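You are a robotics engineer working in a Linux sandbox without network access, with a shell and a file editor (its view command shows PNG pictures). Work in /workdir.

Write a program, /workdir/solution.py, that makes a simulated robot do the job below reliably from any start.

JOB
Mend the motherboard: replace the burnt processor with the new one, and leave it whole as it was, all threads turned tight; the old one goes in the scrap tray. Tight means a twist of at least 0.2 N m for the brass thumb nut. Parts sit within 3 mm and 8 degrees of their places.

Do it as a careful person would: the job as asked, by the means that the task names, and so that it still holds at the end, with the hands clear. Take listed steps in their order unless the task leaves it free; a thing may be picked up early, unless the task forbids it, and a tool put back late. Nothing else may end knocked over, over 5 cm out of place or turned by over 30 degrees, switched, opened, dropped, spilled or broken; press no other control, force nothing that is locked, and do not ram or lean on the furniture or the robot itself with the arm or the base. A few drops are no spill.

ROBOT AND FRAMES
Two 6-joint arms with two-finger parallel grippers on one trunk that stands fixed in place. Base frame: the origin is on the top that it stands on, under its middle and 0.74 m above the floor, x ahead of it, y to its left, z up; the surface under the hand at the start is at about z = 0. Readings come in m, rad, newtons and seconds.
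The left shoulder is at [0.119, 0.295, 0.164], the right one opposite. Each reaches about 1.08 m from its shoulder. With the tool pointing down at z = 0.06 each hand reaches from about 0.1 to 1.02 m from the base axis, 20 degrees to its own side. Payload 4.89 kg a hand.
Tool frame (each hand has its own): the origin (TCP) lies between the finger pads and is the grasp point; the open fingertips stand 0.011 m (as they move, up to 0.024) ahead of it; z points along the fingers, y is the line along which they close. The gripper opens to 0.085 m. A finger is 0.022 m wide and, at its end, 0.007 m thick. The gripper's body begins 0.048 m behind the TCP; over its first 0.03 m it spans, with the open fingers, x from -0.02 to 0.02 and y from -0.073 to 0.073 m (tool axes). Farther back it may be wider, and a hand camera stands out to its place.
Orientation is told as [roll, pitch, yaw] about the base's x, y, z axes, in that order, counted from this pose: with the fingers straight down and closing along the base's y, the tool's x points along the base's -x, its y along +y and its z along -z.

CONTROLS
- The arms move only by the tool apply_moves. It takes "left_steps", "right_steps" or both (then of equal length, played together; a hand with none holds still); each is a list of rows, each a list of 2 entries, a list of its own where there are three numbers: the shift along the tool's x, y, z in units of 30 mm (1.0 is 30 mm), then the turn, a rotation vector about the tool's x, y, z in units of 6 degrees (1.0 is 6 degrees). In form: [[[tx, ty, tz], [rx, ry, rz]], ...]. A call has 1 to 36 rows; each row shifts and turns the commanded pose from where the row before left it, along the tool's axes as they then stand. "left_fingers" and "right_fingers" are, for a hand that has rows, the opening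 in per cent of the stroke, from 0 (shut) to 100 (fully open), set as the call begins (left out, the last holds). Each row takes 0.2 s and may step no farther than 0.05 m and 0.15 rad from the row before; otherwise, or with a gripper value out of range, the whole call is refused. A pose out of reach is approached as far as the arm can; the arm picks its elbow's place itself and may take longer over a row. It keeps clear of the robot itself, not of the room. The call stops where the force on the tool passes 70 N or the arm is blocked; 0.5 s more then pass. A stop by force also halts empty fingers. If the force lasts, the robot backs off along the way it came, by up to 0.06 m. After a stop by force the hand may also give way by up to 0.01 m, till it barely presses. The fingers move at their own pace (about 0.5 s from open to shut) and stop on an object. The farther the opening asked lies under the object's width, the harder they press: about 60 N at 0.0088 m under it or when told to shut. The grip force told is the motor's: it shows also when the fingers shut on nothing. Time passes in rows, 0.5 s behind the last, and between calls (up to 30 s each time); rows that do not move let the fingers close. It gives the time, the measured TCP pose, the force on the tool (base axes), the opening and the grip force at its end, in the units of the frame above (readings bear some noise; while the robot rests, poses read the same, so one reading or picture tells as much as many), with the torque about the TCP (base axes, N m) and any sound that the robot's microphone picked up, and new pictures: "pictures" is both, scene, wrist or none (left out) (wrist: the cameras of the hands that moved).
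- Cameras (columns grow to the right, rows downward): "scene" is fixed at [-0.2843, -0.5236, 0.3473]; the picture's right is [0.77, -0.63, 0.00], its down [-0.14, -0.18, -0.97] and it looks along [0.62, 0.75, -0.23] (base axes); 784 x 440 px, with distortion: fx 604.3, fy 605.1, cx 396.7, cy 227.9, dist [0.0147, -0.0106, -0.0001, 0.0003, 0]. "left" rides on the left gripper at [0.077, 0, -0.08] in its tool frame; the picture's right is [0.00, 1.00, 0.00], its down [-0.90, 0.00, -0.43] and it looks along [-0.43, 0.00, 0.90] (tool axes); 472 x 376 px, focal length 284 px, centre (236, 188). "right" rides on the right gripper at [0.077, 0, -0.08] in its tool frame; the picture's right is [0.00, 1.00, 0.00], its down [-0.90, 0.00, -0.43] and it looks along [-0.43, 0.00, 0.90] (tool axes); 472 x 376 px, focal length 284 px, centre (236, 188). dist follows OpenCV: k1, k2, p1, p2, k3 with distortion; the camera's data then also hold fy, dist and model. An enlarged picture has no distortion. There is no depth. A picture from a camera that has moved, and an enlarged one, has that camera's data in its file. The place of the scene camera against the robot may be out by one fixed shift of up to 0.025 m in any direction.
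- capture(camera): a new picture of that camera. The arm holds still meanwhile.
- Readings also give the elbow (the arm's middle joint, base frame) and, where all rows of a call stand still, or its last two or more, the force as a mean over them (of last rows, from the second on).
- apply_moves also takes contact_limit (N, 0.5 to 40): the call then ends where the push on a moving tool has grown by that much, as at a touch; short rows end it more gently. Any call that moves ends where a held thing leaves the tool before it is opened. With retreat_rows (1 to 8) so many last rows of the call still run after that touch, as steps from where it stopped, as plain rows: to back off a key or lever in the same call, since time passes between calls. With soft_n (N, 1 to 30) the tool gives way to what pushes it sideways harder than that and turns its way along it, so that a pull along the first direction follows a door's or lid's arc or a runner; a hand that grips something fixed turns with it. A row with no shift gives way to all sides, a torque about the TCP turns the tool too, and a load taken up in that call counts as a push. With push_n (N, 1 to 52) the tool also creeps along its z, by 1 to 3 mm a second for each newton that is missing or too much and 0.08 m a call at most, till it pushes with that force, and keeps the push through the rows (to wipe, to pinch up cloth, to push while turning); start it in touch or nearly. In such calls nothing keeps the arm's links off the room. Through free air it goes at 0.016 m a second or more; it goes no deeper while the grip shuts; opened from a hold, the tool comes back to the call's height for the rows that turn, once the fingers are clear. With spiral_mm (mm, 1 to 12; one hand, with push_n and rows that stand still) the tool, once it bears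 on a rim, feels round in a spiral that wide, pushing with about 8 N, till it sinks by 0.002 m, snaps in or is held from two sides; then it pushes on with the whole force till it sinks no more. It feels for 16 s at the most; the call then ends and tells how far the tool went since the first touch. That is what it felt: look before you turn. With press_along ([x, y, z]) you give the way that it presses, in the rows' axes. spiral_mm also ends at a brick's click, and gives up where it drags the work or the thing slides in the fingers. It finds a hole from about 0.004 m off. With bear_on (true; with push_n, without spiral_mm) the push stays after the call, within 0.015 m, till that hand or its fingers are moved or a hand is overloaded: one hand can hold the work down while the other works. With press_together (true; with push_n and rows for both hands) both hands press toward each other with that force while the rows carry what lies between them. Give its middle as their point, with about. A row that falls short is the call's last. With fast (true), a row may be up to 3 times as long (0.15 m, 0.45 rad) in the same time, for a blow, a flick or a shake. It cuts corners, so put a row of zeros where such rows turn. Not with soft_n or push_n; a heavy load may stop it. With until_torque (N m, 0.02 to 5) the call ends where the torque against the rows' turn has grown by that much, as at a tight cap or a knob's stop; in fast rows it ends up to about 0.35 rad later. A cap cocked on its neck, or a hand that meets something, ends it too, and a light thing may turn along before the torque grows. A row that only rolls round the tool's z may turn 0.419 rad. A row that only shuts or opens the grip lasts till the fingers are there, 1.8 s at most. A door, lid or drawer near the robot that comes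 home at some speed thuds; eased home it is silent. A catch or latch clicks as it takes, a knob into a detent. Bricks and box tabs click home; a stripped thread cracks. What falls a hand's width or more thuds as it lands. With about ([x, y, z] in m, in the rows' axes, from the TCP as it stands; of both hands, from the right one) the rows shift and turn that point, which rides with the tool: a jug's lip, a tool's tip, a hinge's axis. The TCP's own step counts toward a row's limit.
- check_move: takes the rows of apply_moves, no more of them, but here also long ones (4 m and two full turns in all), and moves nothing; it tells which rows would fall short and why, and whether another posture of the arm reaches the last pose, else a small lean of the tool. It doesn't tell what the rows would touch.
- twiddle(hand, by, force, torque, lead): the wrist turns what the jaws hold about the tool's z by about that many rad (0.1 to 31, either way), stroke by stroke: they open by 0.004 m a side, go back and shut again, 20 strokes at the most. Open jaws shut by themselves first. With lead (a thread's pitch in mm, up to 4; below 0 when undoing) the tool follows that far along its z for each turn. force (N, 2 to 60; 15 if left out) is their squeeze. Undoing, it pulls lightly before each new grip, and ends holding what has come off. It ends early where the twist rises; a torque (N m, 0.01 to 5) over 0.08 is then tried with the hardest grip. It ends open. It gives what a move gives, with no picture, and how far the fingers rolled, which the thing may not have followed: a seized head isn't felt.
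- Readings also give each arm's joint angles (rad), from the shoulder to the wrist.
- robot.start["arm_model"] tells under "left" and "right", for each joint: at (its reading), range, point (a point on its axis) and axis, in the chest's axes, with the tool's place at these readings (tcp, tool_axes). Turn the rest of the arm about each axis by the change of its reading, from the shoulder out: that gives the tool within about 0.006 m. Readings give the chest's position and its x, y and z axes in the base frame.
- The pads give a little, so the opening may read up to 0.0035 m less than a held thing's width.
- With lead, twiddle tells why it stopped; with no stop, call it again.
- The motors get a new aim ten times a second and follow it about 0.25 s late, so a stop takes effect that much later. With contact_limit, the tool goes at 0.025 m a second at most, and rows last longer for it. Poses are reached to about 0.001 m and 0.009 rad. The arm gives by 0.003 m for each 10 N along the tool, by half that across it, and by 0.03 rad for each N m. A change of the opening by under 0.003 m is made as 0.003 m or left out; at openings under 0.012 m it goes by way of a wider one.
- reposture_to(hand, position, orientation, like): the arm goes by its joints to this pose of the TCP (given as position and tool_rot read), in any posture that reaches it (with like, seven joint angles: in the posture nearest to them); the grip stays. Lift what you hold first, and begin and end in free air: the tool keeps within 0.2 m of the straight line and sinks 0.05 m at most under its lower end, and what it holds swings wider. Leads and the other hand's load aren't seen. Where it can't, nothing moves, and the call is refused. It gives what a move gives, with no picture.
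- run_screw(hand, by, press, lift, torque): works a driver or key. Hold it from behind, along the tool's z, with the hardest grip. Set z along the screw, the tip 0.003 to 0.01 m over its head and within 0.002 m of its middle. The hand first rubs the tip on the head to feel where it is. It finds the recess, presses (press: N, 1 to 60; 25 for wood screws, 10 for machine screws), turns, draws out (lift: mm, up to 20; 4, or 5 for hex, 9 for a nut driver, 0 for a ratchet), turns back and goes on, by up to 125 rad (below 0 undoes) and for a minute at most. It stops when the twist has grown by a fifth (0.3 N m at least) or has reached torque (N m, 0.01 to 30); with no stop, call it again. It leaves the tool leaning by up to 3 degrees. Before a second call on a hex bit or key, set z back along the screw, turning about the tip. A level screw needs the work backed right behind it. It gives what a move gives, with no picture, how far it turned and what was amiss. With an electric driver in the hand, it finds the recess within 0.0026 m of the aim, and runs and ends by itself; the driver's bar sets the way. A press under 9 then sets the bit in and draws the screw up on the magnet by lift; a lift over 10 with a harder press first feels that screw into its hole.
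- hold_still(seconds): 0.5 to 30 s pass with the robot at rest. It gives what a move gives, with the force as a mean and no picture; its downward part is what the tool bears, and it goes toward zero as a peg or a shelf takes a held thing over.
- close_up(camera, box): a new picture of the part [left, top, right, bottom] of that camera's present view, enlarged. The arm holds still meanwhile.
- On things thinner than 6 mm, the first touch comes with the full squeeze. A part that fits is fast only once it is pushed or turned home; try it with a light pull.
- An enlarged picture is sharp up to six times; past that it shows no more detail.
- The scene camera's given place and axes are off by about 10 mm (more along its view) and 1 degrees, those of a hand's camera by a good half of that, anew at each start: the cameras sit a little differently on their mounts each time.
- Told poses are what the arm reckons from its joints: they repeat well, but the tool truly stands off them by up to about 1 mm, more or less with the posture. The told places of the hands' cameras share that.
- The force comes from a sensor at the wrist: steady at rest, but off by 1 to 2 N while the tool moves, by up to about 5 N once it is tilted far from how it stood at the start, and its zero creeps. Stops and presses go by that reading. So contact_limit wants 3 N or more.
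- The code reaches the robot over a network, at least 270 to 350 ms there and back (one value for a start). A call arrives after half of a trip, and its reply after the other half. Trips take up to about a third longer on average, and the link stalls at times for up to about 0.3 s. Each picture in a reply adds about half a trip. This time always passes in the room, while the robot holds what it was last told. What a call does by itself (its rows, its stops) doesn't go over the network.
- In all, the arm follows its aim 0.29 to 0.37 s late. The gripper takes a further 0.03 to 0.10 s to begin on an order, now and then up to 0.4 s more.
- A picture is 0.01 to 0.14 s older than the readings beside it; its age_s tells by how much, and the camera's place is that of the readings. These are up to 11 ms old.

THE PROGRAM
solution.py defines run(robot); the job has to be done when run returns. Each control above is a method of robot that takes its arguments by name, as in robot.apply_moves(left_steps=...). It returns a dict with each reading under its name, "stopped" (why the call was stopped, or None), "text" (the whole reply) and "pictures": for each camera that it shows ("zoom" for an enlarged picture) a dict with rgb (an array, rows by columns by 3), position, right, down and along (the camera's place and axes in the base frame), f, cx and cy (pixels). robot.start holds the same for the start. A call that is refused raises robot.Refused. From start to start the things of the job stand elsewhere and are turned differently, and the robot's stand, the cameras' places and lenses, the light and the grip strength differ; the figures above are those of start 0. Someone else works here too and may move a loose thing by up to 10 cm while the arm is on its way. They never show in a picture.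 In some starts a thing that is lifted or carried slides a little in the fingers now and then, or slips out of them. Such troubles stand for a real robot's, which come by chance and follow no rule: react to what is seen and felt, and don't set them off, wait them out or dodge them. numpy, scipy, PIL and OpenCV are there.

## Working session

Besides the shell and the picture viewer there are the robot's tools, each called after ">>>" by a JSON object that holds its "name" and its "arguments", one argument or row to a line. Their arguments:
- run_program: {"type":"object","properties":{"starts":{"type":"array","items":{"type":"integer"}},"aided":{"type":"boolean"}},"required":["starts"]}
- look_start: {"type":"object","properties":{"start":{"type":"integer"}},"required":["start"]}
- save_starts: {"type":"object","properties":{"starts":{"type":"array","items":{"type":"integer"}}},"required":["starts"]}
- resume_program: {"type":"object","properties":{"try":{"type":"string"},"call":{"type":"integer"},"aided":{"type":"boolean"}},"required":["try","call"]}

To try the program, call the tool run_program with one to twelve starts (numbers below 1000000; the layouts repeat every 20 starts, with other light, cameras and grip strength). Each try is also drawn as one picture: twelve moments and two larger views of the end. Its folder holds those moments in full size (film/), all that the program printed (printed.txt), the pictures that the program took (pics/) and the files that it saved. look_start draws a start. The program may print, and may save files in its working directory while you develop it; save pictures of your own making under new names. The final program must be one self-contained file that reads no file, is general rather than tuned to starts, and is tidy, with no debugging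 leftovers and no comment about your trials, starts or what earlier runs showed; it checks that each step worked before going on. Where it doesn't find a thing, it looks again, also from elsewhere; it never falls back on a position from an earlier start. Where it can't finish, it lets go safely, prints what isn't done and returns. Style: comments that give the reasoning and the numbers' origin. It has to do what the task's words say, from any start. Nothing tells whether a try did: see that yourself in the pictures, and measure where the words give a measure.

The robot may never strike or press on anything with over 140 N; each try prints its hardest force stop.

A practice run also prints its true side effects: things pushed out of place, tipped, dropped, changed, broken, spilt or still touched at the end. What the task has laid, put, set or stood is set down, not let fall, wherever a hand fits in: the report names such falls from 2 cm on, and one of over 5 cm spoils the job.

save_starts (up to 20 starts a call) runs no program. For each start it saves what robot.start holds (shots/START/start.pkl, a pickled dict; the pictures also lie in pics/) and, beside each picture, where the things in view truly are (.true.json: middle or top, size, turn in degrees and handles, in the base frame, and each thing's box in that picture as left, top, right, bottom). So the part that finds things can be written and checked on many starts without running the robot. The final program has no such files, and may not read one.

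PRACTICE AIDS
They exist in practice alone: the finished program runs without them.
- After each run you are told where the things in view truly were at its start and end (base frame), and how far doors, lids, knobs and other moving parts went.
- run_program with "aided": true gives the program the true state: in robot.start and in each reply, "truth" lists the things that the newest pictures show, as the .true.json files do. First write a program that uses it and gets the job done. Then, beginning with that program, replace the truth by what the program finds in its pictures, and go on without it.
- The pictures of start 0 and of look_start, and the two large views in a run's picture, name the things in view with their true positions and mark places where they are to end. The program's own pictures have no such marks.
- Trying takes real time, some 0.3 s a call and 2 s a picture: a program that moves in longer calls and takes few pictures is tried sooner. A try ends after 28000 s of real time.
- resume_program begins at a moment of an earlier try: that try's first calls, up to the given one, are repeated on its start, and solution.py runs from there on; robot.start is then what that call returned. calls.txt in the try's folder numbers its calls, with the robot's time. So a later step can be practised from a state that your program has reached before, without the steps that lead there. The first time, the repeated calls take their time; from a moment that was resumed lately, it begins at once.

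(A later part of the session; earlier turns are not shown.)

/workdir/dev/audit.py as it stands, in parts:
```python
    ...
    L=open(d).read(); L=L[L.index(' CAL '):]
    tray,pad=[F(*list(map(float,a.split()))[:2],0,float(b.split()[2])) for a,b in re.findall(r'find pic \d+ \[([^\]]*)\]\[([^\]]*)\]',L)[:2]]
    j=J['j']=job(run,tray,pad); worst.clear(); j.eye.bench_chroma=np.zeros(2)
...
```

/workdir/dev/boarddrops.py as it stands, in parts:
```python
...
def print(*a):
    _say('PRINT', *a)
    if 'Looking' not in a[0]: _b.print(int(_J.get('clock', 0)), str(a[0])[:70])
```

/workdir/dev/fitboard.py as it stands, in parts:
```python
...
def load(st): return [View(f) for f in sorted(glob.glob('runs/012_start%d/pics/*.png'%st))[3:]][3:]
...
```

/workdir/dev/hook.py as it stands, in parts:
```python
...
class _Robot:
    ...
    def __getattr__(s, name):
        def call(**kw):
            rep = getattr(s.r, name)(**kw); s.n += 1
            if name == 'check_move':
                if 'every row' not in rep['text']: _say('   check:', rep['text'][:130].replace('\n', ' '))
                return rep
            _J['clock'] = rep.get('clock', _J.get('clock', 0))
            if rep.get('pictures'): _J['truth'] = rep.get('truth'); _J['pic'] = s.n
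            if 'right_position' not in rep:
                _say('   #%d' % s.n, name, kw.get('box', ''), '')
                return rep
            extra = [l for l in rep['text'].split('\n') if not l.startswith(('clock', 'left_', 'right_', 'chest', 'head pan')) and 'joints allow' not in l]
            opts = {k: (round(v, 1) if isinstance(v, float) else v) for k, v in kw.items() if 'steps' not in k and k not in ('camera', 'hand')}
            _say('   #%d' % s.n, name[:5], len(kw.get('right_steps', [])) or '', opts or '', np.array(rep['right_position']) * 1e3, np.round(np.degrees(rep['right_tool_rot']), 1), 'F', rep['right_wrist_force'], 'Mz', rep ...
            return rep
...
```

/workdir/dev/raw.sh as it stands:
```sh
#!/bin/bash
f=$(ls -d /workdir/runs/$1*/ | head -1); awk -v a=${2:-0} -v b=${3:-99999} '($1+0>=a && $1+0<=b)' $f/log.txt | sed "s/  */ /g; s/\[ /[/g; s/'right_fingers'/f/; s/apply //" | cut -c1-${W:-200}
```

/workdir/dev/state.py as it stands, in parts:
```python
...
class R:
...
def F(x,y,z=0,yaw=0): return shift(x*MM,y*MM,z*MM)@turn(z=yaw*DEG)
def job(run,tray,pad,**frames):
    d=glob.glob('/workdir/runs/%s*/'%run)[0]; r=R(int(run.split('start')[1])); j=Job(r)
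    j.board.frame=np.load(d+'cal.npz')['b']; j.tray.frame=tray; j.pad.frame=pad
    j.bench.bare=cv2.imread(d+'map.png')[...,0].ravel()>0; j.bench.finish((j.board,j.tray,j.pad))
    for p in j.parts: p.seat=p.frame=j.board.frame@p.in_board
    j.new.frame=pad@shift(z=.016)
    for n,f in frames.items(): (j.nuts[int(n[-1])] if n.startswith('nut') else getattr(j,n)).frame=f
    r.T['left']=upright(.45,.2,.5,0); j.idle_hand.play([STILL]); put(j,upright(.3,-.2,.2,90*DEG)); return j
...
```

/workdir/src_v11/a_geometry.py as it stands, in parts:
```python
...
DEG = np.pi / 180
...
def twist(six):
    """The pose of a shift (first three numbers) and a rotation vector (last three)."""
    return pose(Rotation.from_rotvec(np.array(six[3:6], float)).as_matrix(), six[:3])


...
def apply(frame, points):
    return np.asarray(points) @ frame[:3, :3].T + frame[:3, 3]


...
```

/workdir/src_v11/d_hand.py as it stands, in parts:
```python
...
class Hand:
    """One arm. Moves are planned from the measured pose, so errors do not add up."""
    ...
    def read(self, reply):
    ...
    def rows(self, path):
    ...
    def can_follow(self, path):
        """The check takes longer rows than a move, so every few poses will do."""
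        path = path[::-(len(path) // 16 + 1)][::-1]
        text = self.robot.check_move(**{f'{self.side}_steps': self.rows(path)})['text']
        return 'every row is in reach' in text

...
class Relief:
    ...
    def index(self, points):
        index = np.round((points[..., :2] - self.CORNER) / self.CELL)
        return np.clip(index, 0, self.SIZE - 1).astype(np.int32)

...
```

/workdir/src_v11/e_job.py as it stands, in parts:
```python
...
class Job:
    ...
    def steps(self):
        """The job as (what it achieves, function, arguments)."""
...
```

>>> {"name": "resume_program", "arguments": {
  "try": "060_start166",
  "call": 154,
  "aided": true
}}

```text
start 166: the program ran to its end; ended at 317 s after 8 calls; force stops 0; side effects: none; picture: runs/063_start166/film.png
truly, at the start (base frame, m): new processor middle [0.046, -0.144, 0.019], turned -64.0 degrees; heat sink middle [0.165, 0.05, 0.044], turned -90.0 degrees; clamp bar middle [0.165, 0.05, 0.06], turned -90.0 degrees; brass thumb nut middle [0.165, 0.1, 0.073], turned -90.0 degrees; brass thumb nut middle [0.165, 0.0, 0.073], turned -90.0 degrees; cooling fan middle [0.165, 0.05, 0.083], turned -90.0 degrees; scrap tray inside top [0.25, -0.22, 0.004], turned -90.0 degrees; cooler leaflet middle [0.423, -0.035, 0.133], turned -90.0 degrees; scrap tray middle [0.25, -0.22, 0.013], turned -90.0 degrees
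truly, at the end (base frame, m): new processor middle [0.046, -0.144, 0.019], turned -64.0 degrees; heat sink middle [0.165, 0.05, 0.044], turned -90.0 degrees; clamp bar middle [0.165, 0.05, 0.06], turned -90.0 degrees; brass thumb nut middle [0.455, -0.376, 0.009], turned 64.0 degrees; brass thumb nut middle [0.17, -0.11, 0.008], turned 64.0 degrees; cooling fan middle [0.34, -0.371, 0.015], turned -90.0 degrees; scrap tray inside top [0.25, -0.22, 0.004], turned -90.0 degrees; scrap tray middle [0.25, -0.22, 0.013], turned -90.0 degrees; cooler leaflet middle [0.423, -0.035, 0.133], turned -90.0 degrees
olution.py", line 1479, in travel
    arrived = path is not None and hand.follow(path, gap)
                                   ~~~~~~~~~~~^^^^^^^^^^^
  File "solution.py", line 876, in follow
    if not self.play(self.rows(part) + [STILL], gap, **options):
           ~~~~~~~~~^^^^^^^^^^^^^^^^^^^^^^^^^^^^^^^^^^^^^^^^^^^
  File "solution.py", line 869, in play
    self.read(self.robot.apply_moves(**{f'{self.side}_steps': rows}, **options))
    ~~~~~~~~~^^^^^^^^^^^^^^^^^^^^^^^^^^^^^^^^^^^^^^^^^^^^^^^^^^^^^^^^^^^^^^^^^^^
  File "solution.py", line 794, in read
    raise Dropped
<run_path>.Dropped
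```

```bash
cd /workdir && W=330 dev/raw.sh "063*166" 0 400
```

```text
 0.0 /workdir/runs/063_start166 None
 0.0 FREE_PLACE second thumb nut
 0.0 PATH True 165,99,125/90 450,-369,96/90 450,-369,26/90
 0.0 PLACE [450. -370. 0.][0. 0. 0.]
 0.0 SET_DOWN second thumb nut
 0.0 check: right hand would fall short: row 9, 10 (row 9: the arm would meet the robot's body; short by 0.024 m and 0.0 rad; another posture 
 0.0 PATH False 170,73,118/90 184,12,132/90 198,-48,89/90 211,-109,50/90 231,-196,61/90 246,-265,64/90 262,-335,38/90 306,-369,66/90 396,-369,48/90 450,-369,44/90
 0.0 check: right hand would fall short: row 9, 10 (row 9: the arm would meet the robot's body; short by 0.024 m and 0.0 rad; another posture 
 0.0 PATH False 170,73,118/90 184,12,132/90 198,-48,89/90 211,-109,50/90 231,-196,61/90 246,-265,64/90 262,-335,38/90 306,-369,66/90 396,-369,48/90 450,-369,44/90
 0.0 check: right hand would fall short: row 9, 10 (row 9: the arm would meet the robot's body; short by 0.024 m and 0.0 rad; another posture 
 0.0 PATH False 170,73,118/90 184,12,132/90 198,-48,89/90 211,-109,50/90 231,-196,61/90 246,-265,64/90 262,-335,38/90 306,-369,66/90 396,-369,48/90 450,-369,44/90
 0.0 check: right hand would fall short: row 9, 10 (row 9: the arm would meet the robot's body; short by 0.024 m and 0.0 rad; another posture 
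 0.0 PATH False 170,73,118/90 184,12,132/90 198,-48,89/90 211,-109,50/90 231,-196,61/90 246,-265,64/90 262,-335,38/90 306,-369,66/90 396,-369,48/90 450,-369,44/90
 0.0 PATH True 165,99,253/90 165,99,406/90 172,64,405/90 192,-22,429/90 203,-74,351/90 227,-178,364/90 246,-265,364/90 266,-352,338/90 342,-369,366/90 450,-369,338/90 450,-369,204/90 450,-369,44/90
 310.4 #7 36 [226.5 -177.8 365.3] [0.1 -0.4 90.3] F [-0.2, 0.0, -0.3] Mz -0.01 gap 25.2 38.8 
 316.3 #8 36 [450.7 -370.5 327.2] [0.2 -0.5 90.4] F [-0.5, -0.1, 0.1] Mz 0.0 gap 15.1 0.1 >> heard: thud / stopped in row 26 (right hand): the held thing left the tool; the commanded pose is now the measured one
 316.3 Traceback (most recent call last):
 File "solution.py", line 2235, in run
 (_dev if '_dev' in globals() else _run)(_Robot(robot))
 ~~~~~~~~~~~~~~~~~~~~~~~~~~~~~~~~~~~~~~~^^^^^^^^^^^^^^^
 File "solution.py", line 2247, in _dev
 job.put_away(nut)
 ~~~~~~~~~~~~^^^^^
 File "solution.py", line 1649, in put_away
 done = self.set_down(part, frame)
 File "solution.py", line 2211, in g
 r = f(self, *a, **k)
 File "solution.py", line 1632, in set_down
 if not self.travel(shift(z=CARRY_HEIGHT + 6 * MM) @ goal):
 ~~~~~~~~~~~^^^^^^^^^^^^^^^^^^^^^^^^^^^^^^^^^^^^^^^
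 File "solution.py", line 2211, in g
 r = f(self, *a, **k)
 File "solution.py", line 1479, in travel
 arrived = path is not None and hand.follow(path, gap)
 ~~~~~~~~~~~^^^^^^^^^^^
 File "solution.py", line 876, in follow
 if not self.play(self.rows(part) + [STILL], gap, **options):
 ~~~~~~~~~^^^^^^^^^^^^^^^^^^^^^^^^^^^^^^^^^^^^^^^^^^^
 File "solution.py", line 869, in play
 self.read(self.robot.apply_moves(**{f'{self.side}_steps': rows}, **options))
 ~~~~~~~~~^^^^^^^^^^^^^^^^^^^^^^^^^^^^^^^^^^^^^^^^^^^^^^^^^^^^^^^^^^^^^^^^^^^
 File "solution.py", line 794, in read
 raise Dropped
<run_path>.Dropped
```

```bash
cd /workdir && cat > dev/audit2.py <<'E'
"""whole job on a fake robot (with an inner reach limit) on many maps: how high loads go"""
import sys; args=sys.argv[1:]; sys.argv=sys.argv[:1]
exec(open('/workdir/dev/audit.py').read())
def check(s,**k):
    T=s.T['right']
    for a,b in k['right_steps']:
        T=T@twist(np.r_[np.array(a)*.03,np.array(b)*6*DEG])
        if min(np.linalg.norm(apply(T,[0,0,-d])[:2]-[.06,-.42]) for d in (.242,.15))<.243 and T[2,3]<.25: return dict(text='short')
    return dict(text='every row is in reach')
R.check_move=check
_f2=Hand.follow; high=[]; rows=[0,0]
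def follow2(self,path,gap=None,**o):
    if J.get('on'):
        z=max(P[2,3] for P in path); rows[bool(self.load)]+=len(path)
        if z>max(self.tool[2,3],path[-1][2,3],.16 if self.load else .22)+.01: high.append('%s %.2f %s>%s'%(self.load.name.split()[0] if self.load else '-',z,np.round(self.tool[:2,3]*100).astype(int),np.round(path[-1][:2,3]*100).astype(int)))
    return _f2(self,path,gap,**o)
Hand.follow=follow2
for k in map(int,args[1:]):
    ds=[d for d in sorted(glob.glob('/workdir/runs/*/map.png'))[::-1] if int(d.split('/')[-2].split('start')[1])%20==k and os.path.exists(d[:-7]+'cal.npz')]
    L=next(open(d[:-7]+'log.txt').read() for d in ds if os.path.exists(d[:-7]+'log.txt') and ' CAL ' in open(d[:-7]+'log.txt').read()); L=L[L.index(' CAL '):]
    tray,pad=[F(*list(map(float,a.split()))[:2],0,float(b.split()[2])) for a,b in re.findall(r'find pic \d+ \[([^\]]*)\]\[([^\]]*)\]',L)[:2]]
    for d in ds[:int(args[0])]:
        run=d.split('/')[-2]; j=J['j']=job(run,tray,pad); worst.clear(); high.clear(); rows[:]=0,0; j.eye.bench_chroma=np.zeros(2); t=time.process_time()
        try:
            for _,f,*a in j.steps()[1:]: f(*a)
        except Trouble as e: print(e)
        print(k,run,'clear %d/%d'%(min(worst.values())*1e3+.5,worst['empty']*1e3),'rows',rows,'%.0fs'%(time.process_time()-t),*high,flush=True)
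E
cat > dev/au.sh <<'E'
#!/bin/bash
cd /workdir; export OMP_NUM_THREADS=1 OPENBLAS_NUM_THREADS=1
python3 dev/audit2.py $1 0 1 2 3 4 5 6 7 8 9 > /tmp/a1.txt 2>&1 & python3 dev/audit2.py $1 10 11 12 13 14 15 16 17 18 19 > /tmp/a2.txt 2>&1; wait; cat /tmp/a1.txt /tmp/a2.txt | tr -s ' ' | cut -c1-250
E
chmod +x dev/au.sh; dev/au.sh 2
```

```text
0 060_start160 clear 12/34 rows [549, 398] 2s
0 059_start440 clear 12/34 rows [548, 396] 2s
1 060_start161 clear 12/33 rows [576, 493] 2s second 0.43 [16 10]>[ 48 -25] - 0.41 [ 48 -25]>[16 5] second 0.43 [ 48 -25]>[16 10]
1 059_start441 clear 12/31 rows [569, 459] 3s second 0.43 [16 10]>[ 48 -25] - 0.41 [ 48 -25]>[16 5] second 0.43 [ 48 -25]>[16 10]
2 060_start162 clear 12/34 rows [656, 345] 2s - 0.45 [16 -4]>[16 -5]
2 059_start442 clear 12/34 rows [651, 353] 2s - 0.45 [16 -4]>[16 -5]
3 060_start163 clear 12/30 rows [551, 338] 2s
3 059_start443 clear 12/30 rows [544, 337] 2s
4 060_start164 clear 12/34 rows [549, 383] 2s
4 049_start424 clear 12/34 rows [549, 377] 2s
5 060_start165 clear 12/34 rows [660, 425] 3s - 0.45 [16 -4]>[16 -5]
5 059_start445 clear 12/34 rows [681, 415] 2s
 no way [164.8 49.2 132.2] [ 0. 0. 90.1]
 no way [164.8 49.2 132.2] [ 0. 0. 90.1]
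 no way [164.8 49.2 132.2] [ 0. 0. 90.1]
 no way [164.8 49.2 132.2] [ 0. 0. 90.1]
 no way [164.8 49.2 132.2] [ 0. 0. 90.1]
 no way [164.8 49.2 132.2] [ 0. 0. 90.1]
 no way [164.8 49.2 132.2] [ 0. 0. 90.1]
 no way [164.8 49.2 132.2] [ 0. 0. 90.1]
the clamp bar does not get to its place
6 060_start166 clear 12/30 rows [357, 376] 8s second 0.43 [16 10]>[ 45 -37] - 0.44 [ 45 -37]>[16 5] heat 0.44 [16 5]>[ 33 -50] - 0.38 [ 33 -50]>[ 25 -22] heat 0.44 [ 33 -50]>[16 5]
 no way [ 560. -370. 51.] [ 0. 0. 89.9]
 no way [ 550. -410. 51.] [ 0. 0. 89.9]
6 059_start446 clear 12/28 rows [605, 530] 6s second 0.43 [16 10]>[ 45 -37] - 0.44 [ 45 -37]>[16 5] clamp 0.45 [16 5]>[ 33 -50] - 0.40 [ 33 -50]>[16 5] - 0.38 [ 47 -47]>[ 25 -22] clamp 0.45 [ 33 -50]>[16 5] second 0.43 [ 45 -37]>[16 10]
7 060_start167 clear 12/31 rows [612, 418] 3s second 0.43 [17 0]>[ 48 -27]
 no way [ 0.3 -196.4 69.8] [-19. 5.9 144.1]
Looking for the new processor.
Traceback (most recent call last):
 File "/workdir/dev/audit2.py", line 25, in <module>
 for _,f,*a in j.steps()[1:]: f(*a)
 ~^^^^
 File "<string>", line 2072, in put_on
 File "<string>", line 1692, in persist
 File "<string>", line 2059, in attempt
 File "<string>", line 1575, in pick
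 File "<string>", line 1343, in locate
 File "<string>", line 1281, in inspect
 File "<string>", line 718, in find_anyhow
ValueError: max() iterable argument is empty
10 060_start170 clear 12/34 rows [543, 406] 2s
10 059_start450 clear 12/30 rows [541, 404] 2s
11 060_start171 clear 12/35 rows [571, 380] 2s - 0.44 [ 44 -36]>[17 5]
11 059_start451 clear 12/35 rows [548, 333] 2s
12 049_start432 clear 12/34 rows [552, 395] 2s
12 017_start12 clear 12/34 rows [551, 391] 2s
13 059_start453 clear 12/35 rows [535, 315] 2s
13 043_start413 clear 12/35 rows [537, 327] 2s
14 049_start434 clear 12/34 rows [550, 344] 2s
14 035_start234 clear 12/30 rows [553, 342] 2s
15 049_start435 clear 12/33 rows [564, 419] 2s
15 035_start295 clear 12/33 rows [565, 423] 2s
16 059_start456 clear 12/28 rows [566, 381] 2s
16 049_start436 clear 12/28 rows [565, 391] 2s
17 049_start437 clear 12/34 rows [536, 328] 2s
17 043_start417 clear 12/34 rows [536, 329] 2s
18 059_start458 clear 12/32 rows [648, 417] 2s
18 043_start418 clear 12/32 rows [625, 364] 2s
19 049_start439 clear 12/35 rows [548, 337] 2s
19 021_start19 clear 12/34 rows [548, 343] 2s
```

```bash
cd /workdir && ls && ls dev && wc -l src/*.py && cp final_v5.py solution.py && cat dev/build.sh && diff -r src src_v11 && echo same
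```

```text
dev
final_v1.py
final_v2.py
final_v3.py
final_v4.py
final_v5.py
pics
runs
shots
solution.py
src
src_v1
src_v10
src_v11
src_v2
src_v3
src_v4
src_v5
src_v6
src_v7
src_v8
src_v9
start0
survey.py
an.py
au.sh
audit.py
audit2.py
auto.py
base.py
boarddrops.py
build.sh
bundle0.py
cal0.pkl
cal1.pkl
cal2.pkl
cases.txt
drops.py
e1.py
e10.py
e2.py
e3.py
e4.py
e5.py
e6.py
e7.py
e8.py
e9.py
ed.py
events.py
fitboard.py
flip.py
hook.py
lg.sh
lib.py
mem.py
mkmap.py
mock.py
mont.py
r1.py
r166.py
raw.sh
recal.py
rect.py
restore.py
room.py
seq.py
show.py
show.sh
stack.py
state.py
t1.py
t10.py
t11.py
t12.py
t13.py
t2.py
t20.py
t21.py
t22.py
t23.py
t24.py
t25.py
t26.py
t27.py
t28.py
t29.py
t3.py
t30.py
t31.py
t32.py
t33.py
t4.py
t40.py
t41.py
t42.py
t43.py
t44.py
t45.py
t5.py
t50.py
t51.py
t6.py
t7.py
t8.py
t9.py
up.py
verify.py
vis0.py
   110 src/a_geometry.py
   345 src/b_shapes.py
   296 src/c_vision.py
   294 src/d_hand.py
  1117 src/e_job.py
  2162 total
#!/bin/bash
# build.sh [final | extra dev file]
cd /workdir; cat src/[a-z]_*.py > solution.py; [ "$1" = final ] || cat dev/hook.py $1 >> solution.py; python3 -c "import ast;ast.parse(open('solution.py').read())" && wc -l solution.py; python3 -m pyflakes solution.py 2>/dev/null | head
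same
```

```bash
cd /workdir && sed -n 1,420p src/e_job.py
```

```text
# ---------------------------------------------------------------------------- the job

class Thing:
    """Something on the bench, and where it is believed to be."""

    def __init__(self, name, shape, period, body=None):
        self.name, self.shape, self.body = name, shape, body or shape
        self.period = period        # the turn after which it looks the same; 0 if it is round
        self.frame = None
        self.doubtful = False       # it may lie anywhere, and any way up

    def middle(self):
        return apply(self.frame, self.shape.middle)

    def is_upright(self):
        return tilt_of(self.frame) < 4 * DEG


class Part(Thing):
    """A thing that is carried. For its seat it is gripped across its x."""

    def __init__(self, name, shape, period, width, tips, opening, seat_y, seat_z, entry, slack):
        super().__init__(name, shape, period)
        self.width = width * MM
        self.tips = tips * MM           # height of the fingertips over its foot
        self.opening = opening * MM     # of the fingers going down round it
        self.in_board = shift(0, seat_y * MM, seat_z * MM)
        self.entry = entry * MM         # this far over its seat it is clear of studs or guides
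        self.slack = slack * MM         # seen higher than this over its seat, it stands on a rim
        self.seat = None
        self.grip = None                # its pose in the tool's frame
        self.gripped_shape = None
        self.height_error = 0.0         # of the camera's measure, where the part is known to sit
        self.wrist_end = WRIST_RANGE    # how far the wrist gets clockwise at its seat

    def is_seated(self, frame):
        return np.linalg.norm((frame - self.seat)[:3, 3]) < 9 * MM


LEANS = np.arange(-40, 71, 10) * DEG        # beyond them the camera or the wrist meets the bench
ANY_YAW = (90, 0, 180, -90, 45, 135, -45, -135)     # degrees, the wrist's easiest first
FAR_LEAN = 38 * DEG                         # leaning more, the tool brings the arm down among things
Grasp = namedtuple('Grasp', 'tool width opening')

PITCH = 1 * MM              # of the studs' thread
THREAD = 6.2 * MM           # a nut comes free this far over its seat
SNUG = 0.6 * MM             # the nuts wait this far over their seats till both are on
TIGHT = 0.3                 # N m; the job asks for 0.2, and the sensor is good to 0.03
LIGHT_GRIP, HARD_GRIP = 5 * MM, 10 * MM     # asked under the width: about 35 N and 60 N
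CARRY_HEIGHT, CARRY_STEP = 12 * MM, 18 * MM     # low and at 0.09 m/s: what slips does not tumble
ROOM = 0.13                 # the camera stands out 0.1 m from the TCP
INNER_REACH = 0.26          # an upright tool gets no nearer than 0.24 m to the arm's axis
SURVEY = ((0.42, -0.52), (0.3, -0.22), (0.28, 0.0))
FURTHER_SURVEY = ((0.3, 0.15), (0.5, -0.2), (0.2, -0.1), (0.35, -0.7))


def is_new(tool, tried):
    """Whether a tool pose differs from all those tried, by 8 degrees or 12 mm."""
    return all(np.abs(tool - other)[:3, :3].max() > 0.14 or np.abs(tool - other)[:3, 3].max() > 12 * MM
               for other in tried)


class Job:
    def __init__(self, robot):
        self.robot = robot
        self.hand, self.idle_hand = Hand(robot, 'right'), Hand(robot, 'left')
        self.eye = Eye(robot, self.hand)
        self.bench = Bench()
        self.bumps = 0
        half, full = np.pi, 2 * np.pi
        self.board = Thing('board', board_shape(), full, BOARD_BODY)
        self.tray = Thing('scrap tray', tray_shape(), half, TRAY_BODY)
        self.pad = Thing('pad', pad_shape(), half / 2, PAD_BODY)
        # name, shape, period, width, fingertip height, opening, seat y and z, entry height, slack
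        self.fan = Part('fan', fan_shape(), half, 55, 1.5, 72, 0, 68, 13, 1.5)
        self.nuts = [Part(f'{name} thumb nut', nut_shape(), 0, 25.6, 2.5, 38, y, 65, 29, 1.5)
                     for name, y in (('first', -STUD_Y), ('second', STUD_Y))]
        self.bar = Part('clamp bar', bar_shape(), half, 14, 3.2, 30, 0, 55.7, 39, 2.5)
        self.sink = Part('heat sink', sink_shape(), half, 50, 12, 66, 0, 31.8, 10, 1.5)
        self.old, self.new = (
            Part(f'{name} processor', processor_shape(*colours), full, 40, -3, 52, 0, 26, 8, 1.2)
            for name, *colours in (('burnt', 'brown', 'olive'), ('new', 'grey', 'green')))
        self.cooler = [self.fan, *self.nuts, self.bar, self.sink]       # from the top down
        self.parts = [*self.cooler, self.old, self.new]

    def steps(self):
        """The job as (what it achieves, function, arguments)."""
        steps = [('the board, tray and new processor found', self.survey)]
        steps += [(f'the {part.name} taken off', self.take_off, part) for part in self.cooler]
        steps += [('the burnt processor laid in the scrap tray', self.scrap)]
        steps += [(f'the {part.name} put on', self.put_on, part)
                  for part in (self.new, self.sink, self.bar)]
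        steps += [(f'the {nut.name} screwed on', self.screw_on, nut) for nut in self.nuts]
        steps += [('the thumb nuts turned tight', self.tighten)]
        steps += [('the fan pushed on', self.put_on, self.fan)]
        steps += [('the scrap tray checked', self.check_scrap)]
        return steps

    # ------------------------------------------------------------------------ finding things

    def survey(self):
        """Map the bench from over the leaflet's top, then calibrate the camera on the board."""
        # Parked so, the left arm has its shoulder turned away from the board and its elbow drawn
        # back, and its wrist stays 0.1 m under the wall shelf.
        self.idle_hand.rise(0.42)
        self.idle_hand.move(upright(0.45, 0.2, 0.5, 0))
        self.hand.rise(0.4)
        views, things = [], (self.board, self.tray, self.pad)
        for k, place in enumerate(SURVEY + FURTHER_SURVEY):
            self.hand.move(upright(*place, 0.4, 90 * DEG), gap=OPEN)
            views.append(self.eye.wide())
            if k + 1 >= len(SURVEY):
                self.learn_bench_colour(views)
                if all([self.spot(thing, views) for thing in things]):
                    break
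        else:
            missing = [thing.name for thing in things if thing.frame is None]
            raise Trouble('cannot see the ' + ' or the '.join(missing))
        views += self.calibrate()
        for view in views:
            view.camera = view.told @ self.eye.mount_error
            self.bench.add(view)
        for thing in (self.tray, self.pad):         # once more, with the camera's true place
            thing.frame = find(views[:k + 1], thing.shape, thing.frame, (0.024, 0.024, 0),
                               (0, 0, 5 * DEG), 4 * MM, RESTING, count=1).frame
        self.bench.finish(things)
        for part in self.parts:
            part.seat = part.frame = self.board.frame @ part.in_board
        self.new.frame = self.pad.frame @ shift(z=16 * MM)      # on the pad's pedestal

    def learn_bench_colour(self, views):
        """The bench is what most of the survey pictures show."""
        if self.eye.bench_chroma is None:
            samples = np.concatenate([chroma(view.rgb[:250:4, ::4]).reshape(-1, 2) for view in views])
            mode = np.median(samples, axis=0)
            for _ in range(5):
                mode = samples[np.linalg.norm(samples - mode, axis=1) < 0.12].mean(0)
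            self.eye.bench_chroma = mode
            for view in views:
                view.bench_chroma = mode

    def glimpses(self, thing, view, count, way_up=np.eye(4), height=0):
        """The fits anywhere in a wide view that have the thing's colours."""
        eye, shape = view.camera[:3, 3], thing.shape
        middle = eye + view.camera[:3, 2] * (height - eye[2]) / view.camera[2, 2]
        reach = 0.7 * eye[2]
        swing = thing.period / 2 if abs(way_up[2, 2]) > 0.5 else np.pi
        fits = find_all([view], shape, lying(shape, way_up, middle), (reach, reach, 0), (0, 0, swing),
                        max(shape.radius / 12, 4 * MM), RESTING, count=count)
        return [fit for fit in fits if fit.colour > 0.45]

    def spot(self, thing, views):
        """Find a large thing in the survey views."""
        if thing.frame is None:
            fits = [fit for view in views for fit in self.glimpses(thing, view, 2) if fit.met > 0.4]
            if fits:
                thing.frame = max(fits, key=merit).frame
        return thing.frame is not None

    def calibrate(self):
        """Find the board and the error of the camera's told place together. Views from four
        sides separate the two, shifted views fix the yaw, near and leaning ones the rest."""
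        shape, rough = self.board.shape, self.board.frame
        self.hand.move(upright(rough[0, 3], rough[1, 3], 0.4, 90 * DEG))
        views, sightings = [], []
        for yaw, aside, height, lean in ((90, 0, 0.25, 0), (180, 0.05, 0.19, 0), (180, -0.05, 0.19, 0),
                                         (90, 0, 0.2, 25), (90, 0, 0.125, 0), (0, 0.05, 0.19, 0),
                                         (0, -0.05, 0.19, 0), (-90, 0, 0.2, 0), (-90, 0, 0.125, 0)):
            goal = rough @ upright(0, aside, height, yaw * DEG) @ turn(y=lean * DEG)
            if not self.hand.can_reach(goal):
                continue
            self.hand.move(goal)
            view = self.eye.wide()
            views.append(view)
            fit = find([view], shape, rough, (0.03, 0.03, 0.021), (0, 0, 4 * DEG), 3 * MM, LOOSE, count=2)
            if fit.met > 0.55:
                seen, pixels, _ = view.outline(shape, fit.frame)
                sightings.append((view, shape.points[seen][::3], pixels[::3]))
                if len(sightings) == 1:
                    rough = shift(*fit.frame[:2, 3]) @ turn(z=yaw_of(fit.frame))
        if len(sightings) < 4:
            raise Trouble('cannot make out the board')
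        # The mount is good to about 8 mm and 0.6 degrees; the board lies on the bench, at z = 0.
        spread = np.array([8 * MM] * 3 + [0.6 * DEG] * 3 + [0.03, 0.03, 5 * DEG])

        def unknowns(x):
            x = x * spread
            return twist(x[:6]), shift(*rough[:2, 3] + x[6:8]) @ turn(z=yaw_of(rough) + x[8])

        def misfit(x):
            error, frame = unknowns(x)
            return np.concatenate([x] + [
                (view.project(apply(inv(view.told @ error) @ frame, points)) - pixels).ravel() / 1.5
                for view, points, pixels in sightings])

        solution = np.zeros(9)
        for loss in ('soft_l1', 'cauchy'):      # the second all but ignores a view that was misread
            solution = optimize.least_squares(misfit, solution, loss=loss).x
        self.eye.mount_error, self.board.frame = unknowns(solution)
        return views

    def see(self, thing, guess):
        """Whether an upright thing lies about there, seen from where the hand is. Notes its pose."""
        view = self.eye.close(thing.shape, guess, 15 * MM)
        fit = find([view], thing.shape, guess, (0.02, 0.02, 0), (0, 0, thing.period / 2),
                   thing.shape.radius / 16 + 0.5 * MM, RESTING)
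        if fit.met < 0.55 or merit(fit) < 0.7:
            return False
        thing.frame = fit.frame
        return True

    def sight(self, thing, guess):
        """The same from close above it; for a part, from straight over its grasp."""
        grasp = self.usual_grasp(thing, guess) if isinstance(thing, Part) else None
        hover = self.raised(grasp.tool) if grasp else next(self.hovers(guess[:3, 3], 0.15), None)
        return hover is not None and self.travel(hover, OPEN) and self.see(thing, guess)

    def views_round(self, place, radius, count):
        """Close views of a place from different sides."""
        views, corners = [], place + lattice(*[[-radius, radius]] * 3)
        for hover in self.hovers(place, 0.11):
            if self.travel(hover, OPEN):
                views.append(self.eye.enlarged(corners))
            if len(views) == count:
                break
        return views

    def inspect(self, thing, place):
        """The believable fits of a thing about there, in any pose. In plain view, true ones come to
        a merit of 1.0 to 1.4 and false ones to 0.75."""
        views = self.views_round(place, thing.shape.radius + 0.02, 3)
        if len(views) < 2:
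            return []
        # The bare socket looks like a processor, so a fit that overlaps it has to be the better one.
        socket = refine(views, thing.shape, self.board.frame @ shift(z=SOCKET_FOOT * MM), np.eye(3), RESTING)
        fits = [fit for fit in find_anyhow(views, thing.shape, thing.period, place)
                if merit(fit) > 0.8 and self.may_lie(thing, fit)
                and (merit(fit) > merit(socket) + 0.06 or distance(fit.frame, socket.frame) > 0.03)]
        # Nothing but their colours tells the two processors apart.
        return [fit for fit in fits if fit.colour > 0.3 or thing not in (self.old, self.new)]

    def may_lie(self, thing, fit):
        """Whether the thing would be borne by something there, without being sunk into the bench or
        board, or taken for another part, the socket or (being red) the tray's wall. Loose things may
        have given way to it, and a very good fit is believed even in the air: somebody may have
        moved a part under it."""
        outside, middle = (apply(fit.frame, points) for points in (thing.shape.skin, thing.shape.middle))
        floor = (PCB_TOP - 1) * MM * (Relief([self.board], -4 * MM).under(outside) > (PCB_TOP - 1) * MM)
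        others = [part.middle() for part in self.parts if part is not thing and not part.doubtful]
        others.append(apply(self.board.frame, [0, 0, SOCKET_FOOT * MM]))
        return ((outside[:, 2] - floor).min() > -2.5 * MM
                and (self.relief(6 * MM, thing).clearance(outside) < 5 * MM or merit(fit) > 1.05)
                and np.linalg.norm(others - middle, axis=1).min() > 6 * MM
                and not (thing is self.bar and middle[2] < Relief([self.tray], 2 * MM).under(middle)))

    def suspects(self, thing, view):
        """Places in a wide view where the thing may lie, on the bench or on something,
        the likeliest first."""
        shape, places = thing.shape, []
        fits = [fit for way_up, height in product(shape.ways_up, (0, 0.025))
                for fit in self.glimpses(thing, view, 4, way_up, height)]
        known = [view.pixels(part.middle()) for part in self.parts      # its twin, if it has one
                 if part is not thing and part.shape.radius == shape.radius]
        for frame, _, _ in sorted(fits, key=merit, reverse=True):
            middle = apply(frame, shape.middle)
            pixel = view.pixels(middle)
            if (self.bench.room(middle) > -0.02         # the leaflet has pictures of the parts
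                    and all(np.linalg.norm(pixel - other) > 0.014 * view.scale(frame) for other in known)):
                known.append(pixel)
                places.append(np.r_[middle[:2], apply(frame, shape.corners())[:, 2].min()])
        return places[:3]

    def places_to_search(self, thing, near):
        """Look over the bench, twice, and give the places where a thing may lie. Suspects within
        near of its last place come before that place, the others after it."""
        def rank(place):
            return 1 if place is last else 2 * (np.linalg.norm((place - last)[:2]) > near)

        last = np.r_[thing.middle()[:2], np.clip(thing.frame[2, 3], 0, 0.03)]
        for yaw in (90, 0):
            tried = []
            for lookout in self.lookouts(last, yaw * DEG):
                there = self.hand.can_reach(lookout) and self.travel(lookout, OPEN)
                places = self.suspects(thing, self.eye.wide()) if there else []
                for place in sorted(places + [last], key=rank):
                    if all(np.linalg.norm((place - other)[:2]) > 0.018 for other in tried):
                        tried.append(place)
                        yield place

    def locate(self, thing):
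        """Make sure of a thing's pose, searching farther and farther if it is not as it was."""
        if not thing.doubtful and thing.is_upright() and self.sight(thing, thing.frame):
            return
        print(f'Looking for the {thing.name}.')
        near = 0.04 if thing.doubtful else np.inf       # what fell lies near; what was moved, anywhere
        thing.doubtful, fits = True, []
        for place in self.places_to_search(thing, near):
            fits += self.inspect(thing, place)
            if any(merit(fit) > 0.95 for fit in fits):      # a poorer one counts only if no better is found
                break
        if not fits:
            raise Trouble(f'cannot find the {thing.name}')
        frame = max(fits, key=merit).frame
        if thing in self.nuts:
            # An upright nut fits better that way up by 0.19 or more, but an overturned one may do so
            # by 0.07. A round thing's x is free: take the level one.
            frame = max(fits, key=lambda fit: merit(fit) + 0.12 * (fit.frame[2, 2] < -0.7)).frame
            frame = frame @ turn(z=np.arctan2(-frame[2, 0], frame[2, 1]))
        thing.frame, thing.doubtful = frame, False
        if thing.is_upright() and frame[2, 3] < 2 * MM:
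            thing.frame = shift(*frame[:2, 3]) @ turn(z=yaw_of(frame))      # flat on the bench

    def lookouts(self, near, yaw):
        """Poses for wide views of the bench, the nearest first."""
        places = lattice(np.arange(0.1, 0.7, 0.05), np.arange(-0.8, 0.5, 0.05))
        usable = (self.bench.room(places) > ROOM - 0.02) & self.within_reach(places)
        chosen = []
        for place in sorted(places[usable], key=lambda place: np.linalg.norm(place - near[:2])):
            if all(np.linalg.norm(place - other) > 0.14 for other in chosen):
                chosen.append(place)
        return [upright(*place, 0.25, yaw) for place in chosen]

    def hovers(self, place, height):
        """Poses that look at a place from different sides and from that height over it. Beside a tall
        thing the tool has to lean, or else to stay above it."""
        outward = place[:2] - self.hand.base
        over = self.hand.base + outward * max(1, (INNER_REACH + 0.01) / np.linalg.norm(outward))
        for (lean, least), yaw in product(((0, 0), (35, 0), (-25, 0), (0, OVER_LEAFLET + 0.02)),
                                          (90, -30, 180, -90, 30, 135)):
            hover = upright(*over, place[2], yaw * DEG) @ turn(y=lean * DEG) @ shift(z=-height)
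            hover[2, 3] = max(hover[2, 3], least, self.safe_heights([hover], OPEN)[0])
            if self.intrusions(hover, hand_skin(OPEN)).max() <= 0 and self.hand.can_reach(hover):
                yield hover

    # ------------------------------------------------------------------------ getting about

    def within_reach(self, places):
        reach = np.linalg.norm(places[..., :2] - self.hand.base, axis=-1)
        return (reach > INNER_REACH + 0.02) & (reach < 0.75)

    def relief(self, margin, without=None):
        return Relief([thing for thing in (self.board, self.tray, self.pad, *self.parts)
                       if thing not in (without, self.hand.load)], margin)

    def skin(self, gap=None):
        """Points on the outside of the hand and its load, in the tool's frame."""
        part = self.hand.load
        if part:
            return np.r_[hand_skin(self.hand.gap), apply(part.grip, part.shape.skin)]
        return np.r_[hand_skin(self.hand.gap), hand_skin(gap or self.hand.gap)]

    def outside(self, tool, skin):
        """The points of a hand's skin at a pose, and those of the arm."""
        return apply(tool, skin), self.hand.arm_skin(tool)

    def intrusions(self, tool, skin):
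        return np.array([self.bench.intrusion(points) for points in self.outside(tool, skin)])

    def safe_heights(self, tools, gap=None):
        """The lowest TCP heights at which the hand may move sideways through these poses."""
        if self.hand.load:      # it may swing between the pads, and then a long part dips far
            relief = self.relief(16 * MM)
            clear = max(CARRY_HEIGHT, self.hand.load.shape.radius * np.sin(27 * DEG))
        else:
            relief, clear = self.relief(26 * MM), 35 * MM
        skin = self.skin(gap)
        return np.array([tool[2, 3] - min(map(relief.clearance, self.outside(tool, skin))) + clear
                         for tool in tools])

    def bend(self, a, b, inner_reach):
        """Where the best way between two places bends. Each centimetre too near to a tall thing or
        to the arm's own axis makes a way count three times longer. A load goes round things
        rather than over them."""
        bends = np.r_[[(a + b) / 2], self.bench.cells[::7, :2]]
        relief, cost = self.relief(30 * MM), 0
        for end in (a, b):
            leg = end + np.linspace(0, 1, 16)[:, None, None] * (bends - end)
            cramp = (np.maximum(ROOM - self.bench.room(leg), 0)
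                     + np.maximum(inner_reach - np.linalg.norm(leg - self.hand.base, axis=2), 0))
            toll = 1 + 300 * cramp + (60 * relief.under(leg) if self.hand.load else 0)
            cost += toll.mean(0) * np.linalg.norm(bends - end, axis=1)
        return bends[cost.argmin()]

    def ways(self, goal, gap):
        """Paths to a pose, round tall things and over low ones, the best first. They differ in
        their bend and in where the tool turns; the last ones go over everything."""
        hand, skin = self.hand, self.skin(gap)
        step = CARRY_STEP if hand.load else ROW_SHIFT
        start, end = hand.tool[:3, 3], goal[:3, 3]
        axes_at, angle = hand.turning(goal)
        if distance(hand.tool, goal) < 4 * MM and angle < 4 * DEG:      # all but straight up or down
            yield hand.line(goal, step)
        allowed = np.maximum(self.intrusions(hand.tool, skin), self.intrusions(goal, skin)) + Bench.CELL
        bends = [self.bend(start[:2], end[:2], reach) for reach in (INNER_REACH, INNER_REACH + 0.1)]
        for lift, bend in product((0, OVER_LEAFLET), (*bends, self.board.frame[:2, 3])):
            corners = np.repeat([start, [*bend, start[2]], [*end[:2], start[2]]], 2, axis=0)
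            first, second = (np.linalg.norm(bend - place[:2]) + 1e-6 for place in (start, end))
            even = first / (first + second)
            for shares in ((0, 0, even, even, 1, 1), (0, 0, 0, 1, 1, 1),
                           (0, 1, 1, 1, 1, 1), (0, 0, 0, 0, 0, 1)):
                way = hand.stations(corners, shares, angle, step)
                tools = [pose(axes_at(share), place) for *place, share in way]
                heights = self.safe_heights(tools, gap) + lift
                heights[[0, -1]] = np.maximum(heights[[0, -1]], [start[2], end[2]])
                # Climb and sink at a slope of 1.5; in a turn the camera goes round at 0.1 m.
                legs = np.diff(way, axis=0, prepend=way[:1]) * [1, 1, 0, 0.1 * angle]
                gone = np.cumsum(np.linalg.norm(legs, axis=1))
                way[:, 2] = (heights - 1.5 * np.abs(gone - gone[:, None])).max(1)
                way = np.r_[way[:1], way, [[*end, 1]]]
                path = hand.through(way[:, :3], way[:, 3], goal, min(1.5 * step, ROW_SHIFT + 2 * MM))
                # A path may come a little nearer to things than its ends, or there might be none.
                if all((self.intrusions(tool, skin) <= allowed).all() and not hand.locks(tool, 30 * DEG)
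                       for tool in path):
                    yield path

    def straightened(self, tool, gap=None, most=FAR_LEAN):
        """A tool that leans more than that is moved and turned upright. Gives the pose for it,
        in a list that is empty if there is no need or no room."""
        if tilt_of(tool @ DOWN) < most:
            return []
```

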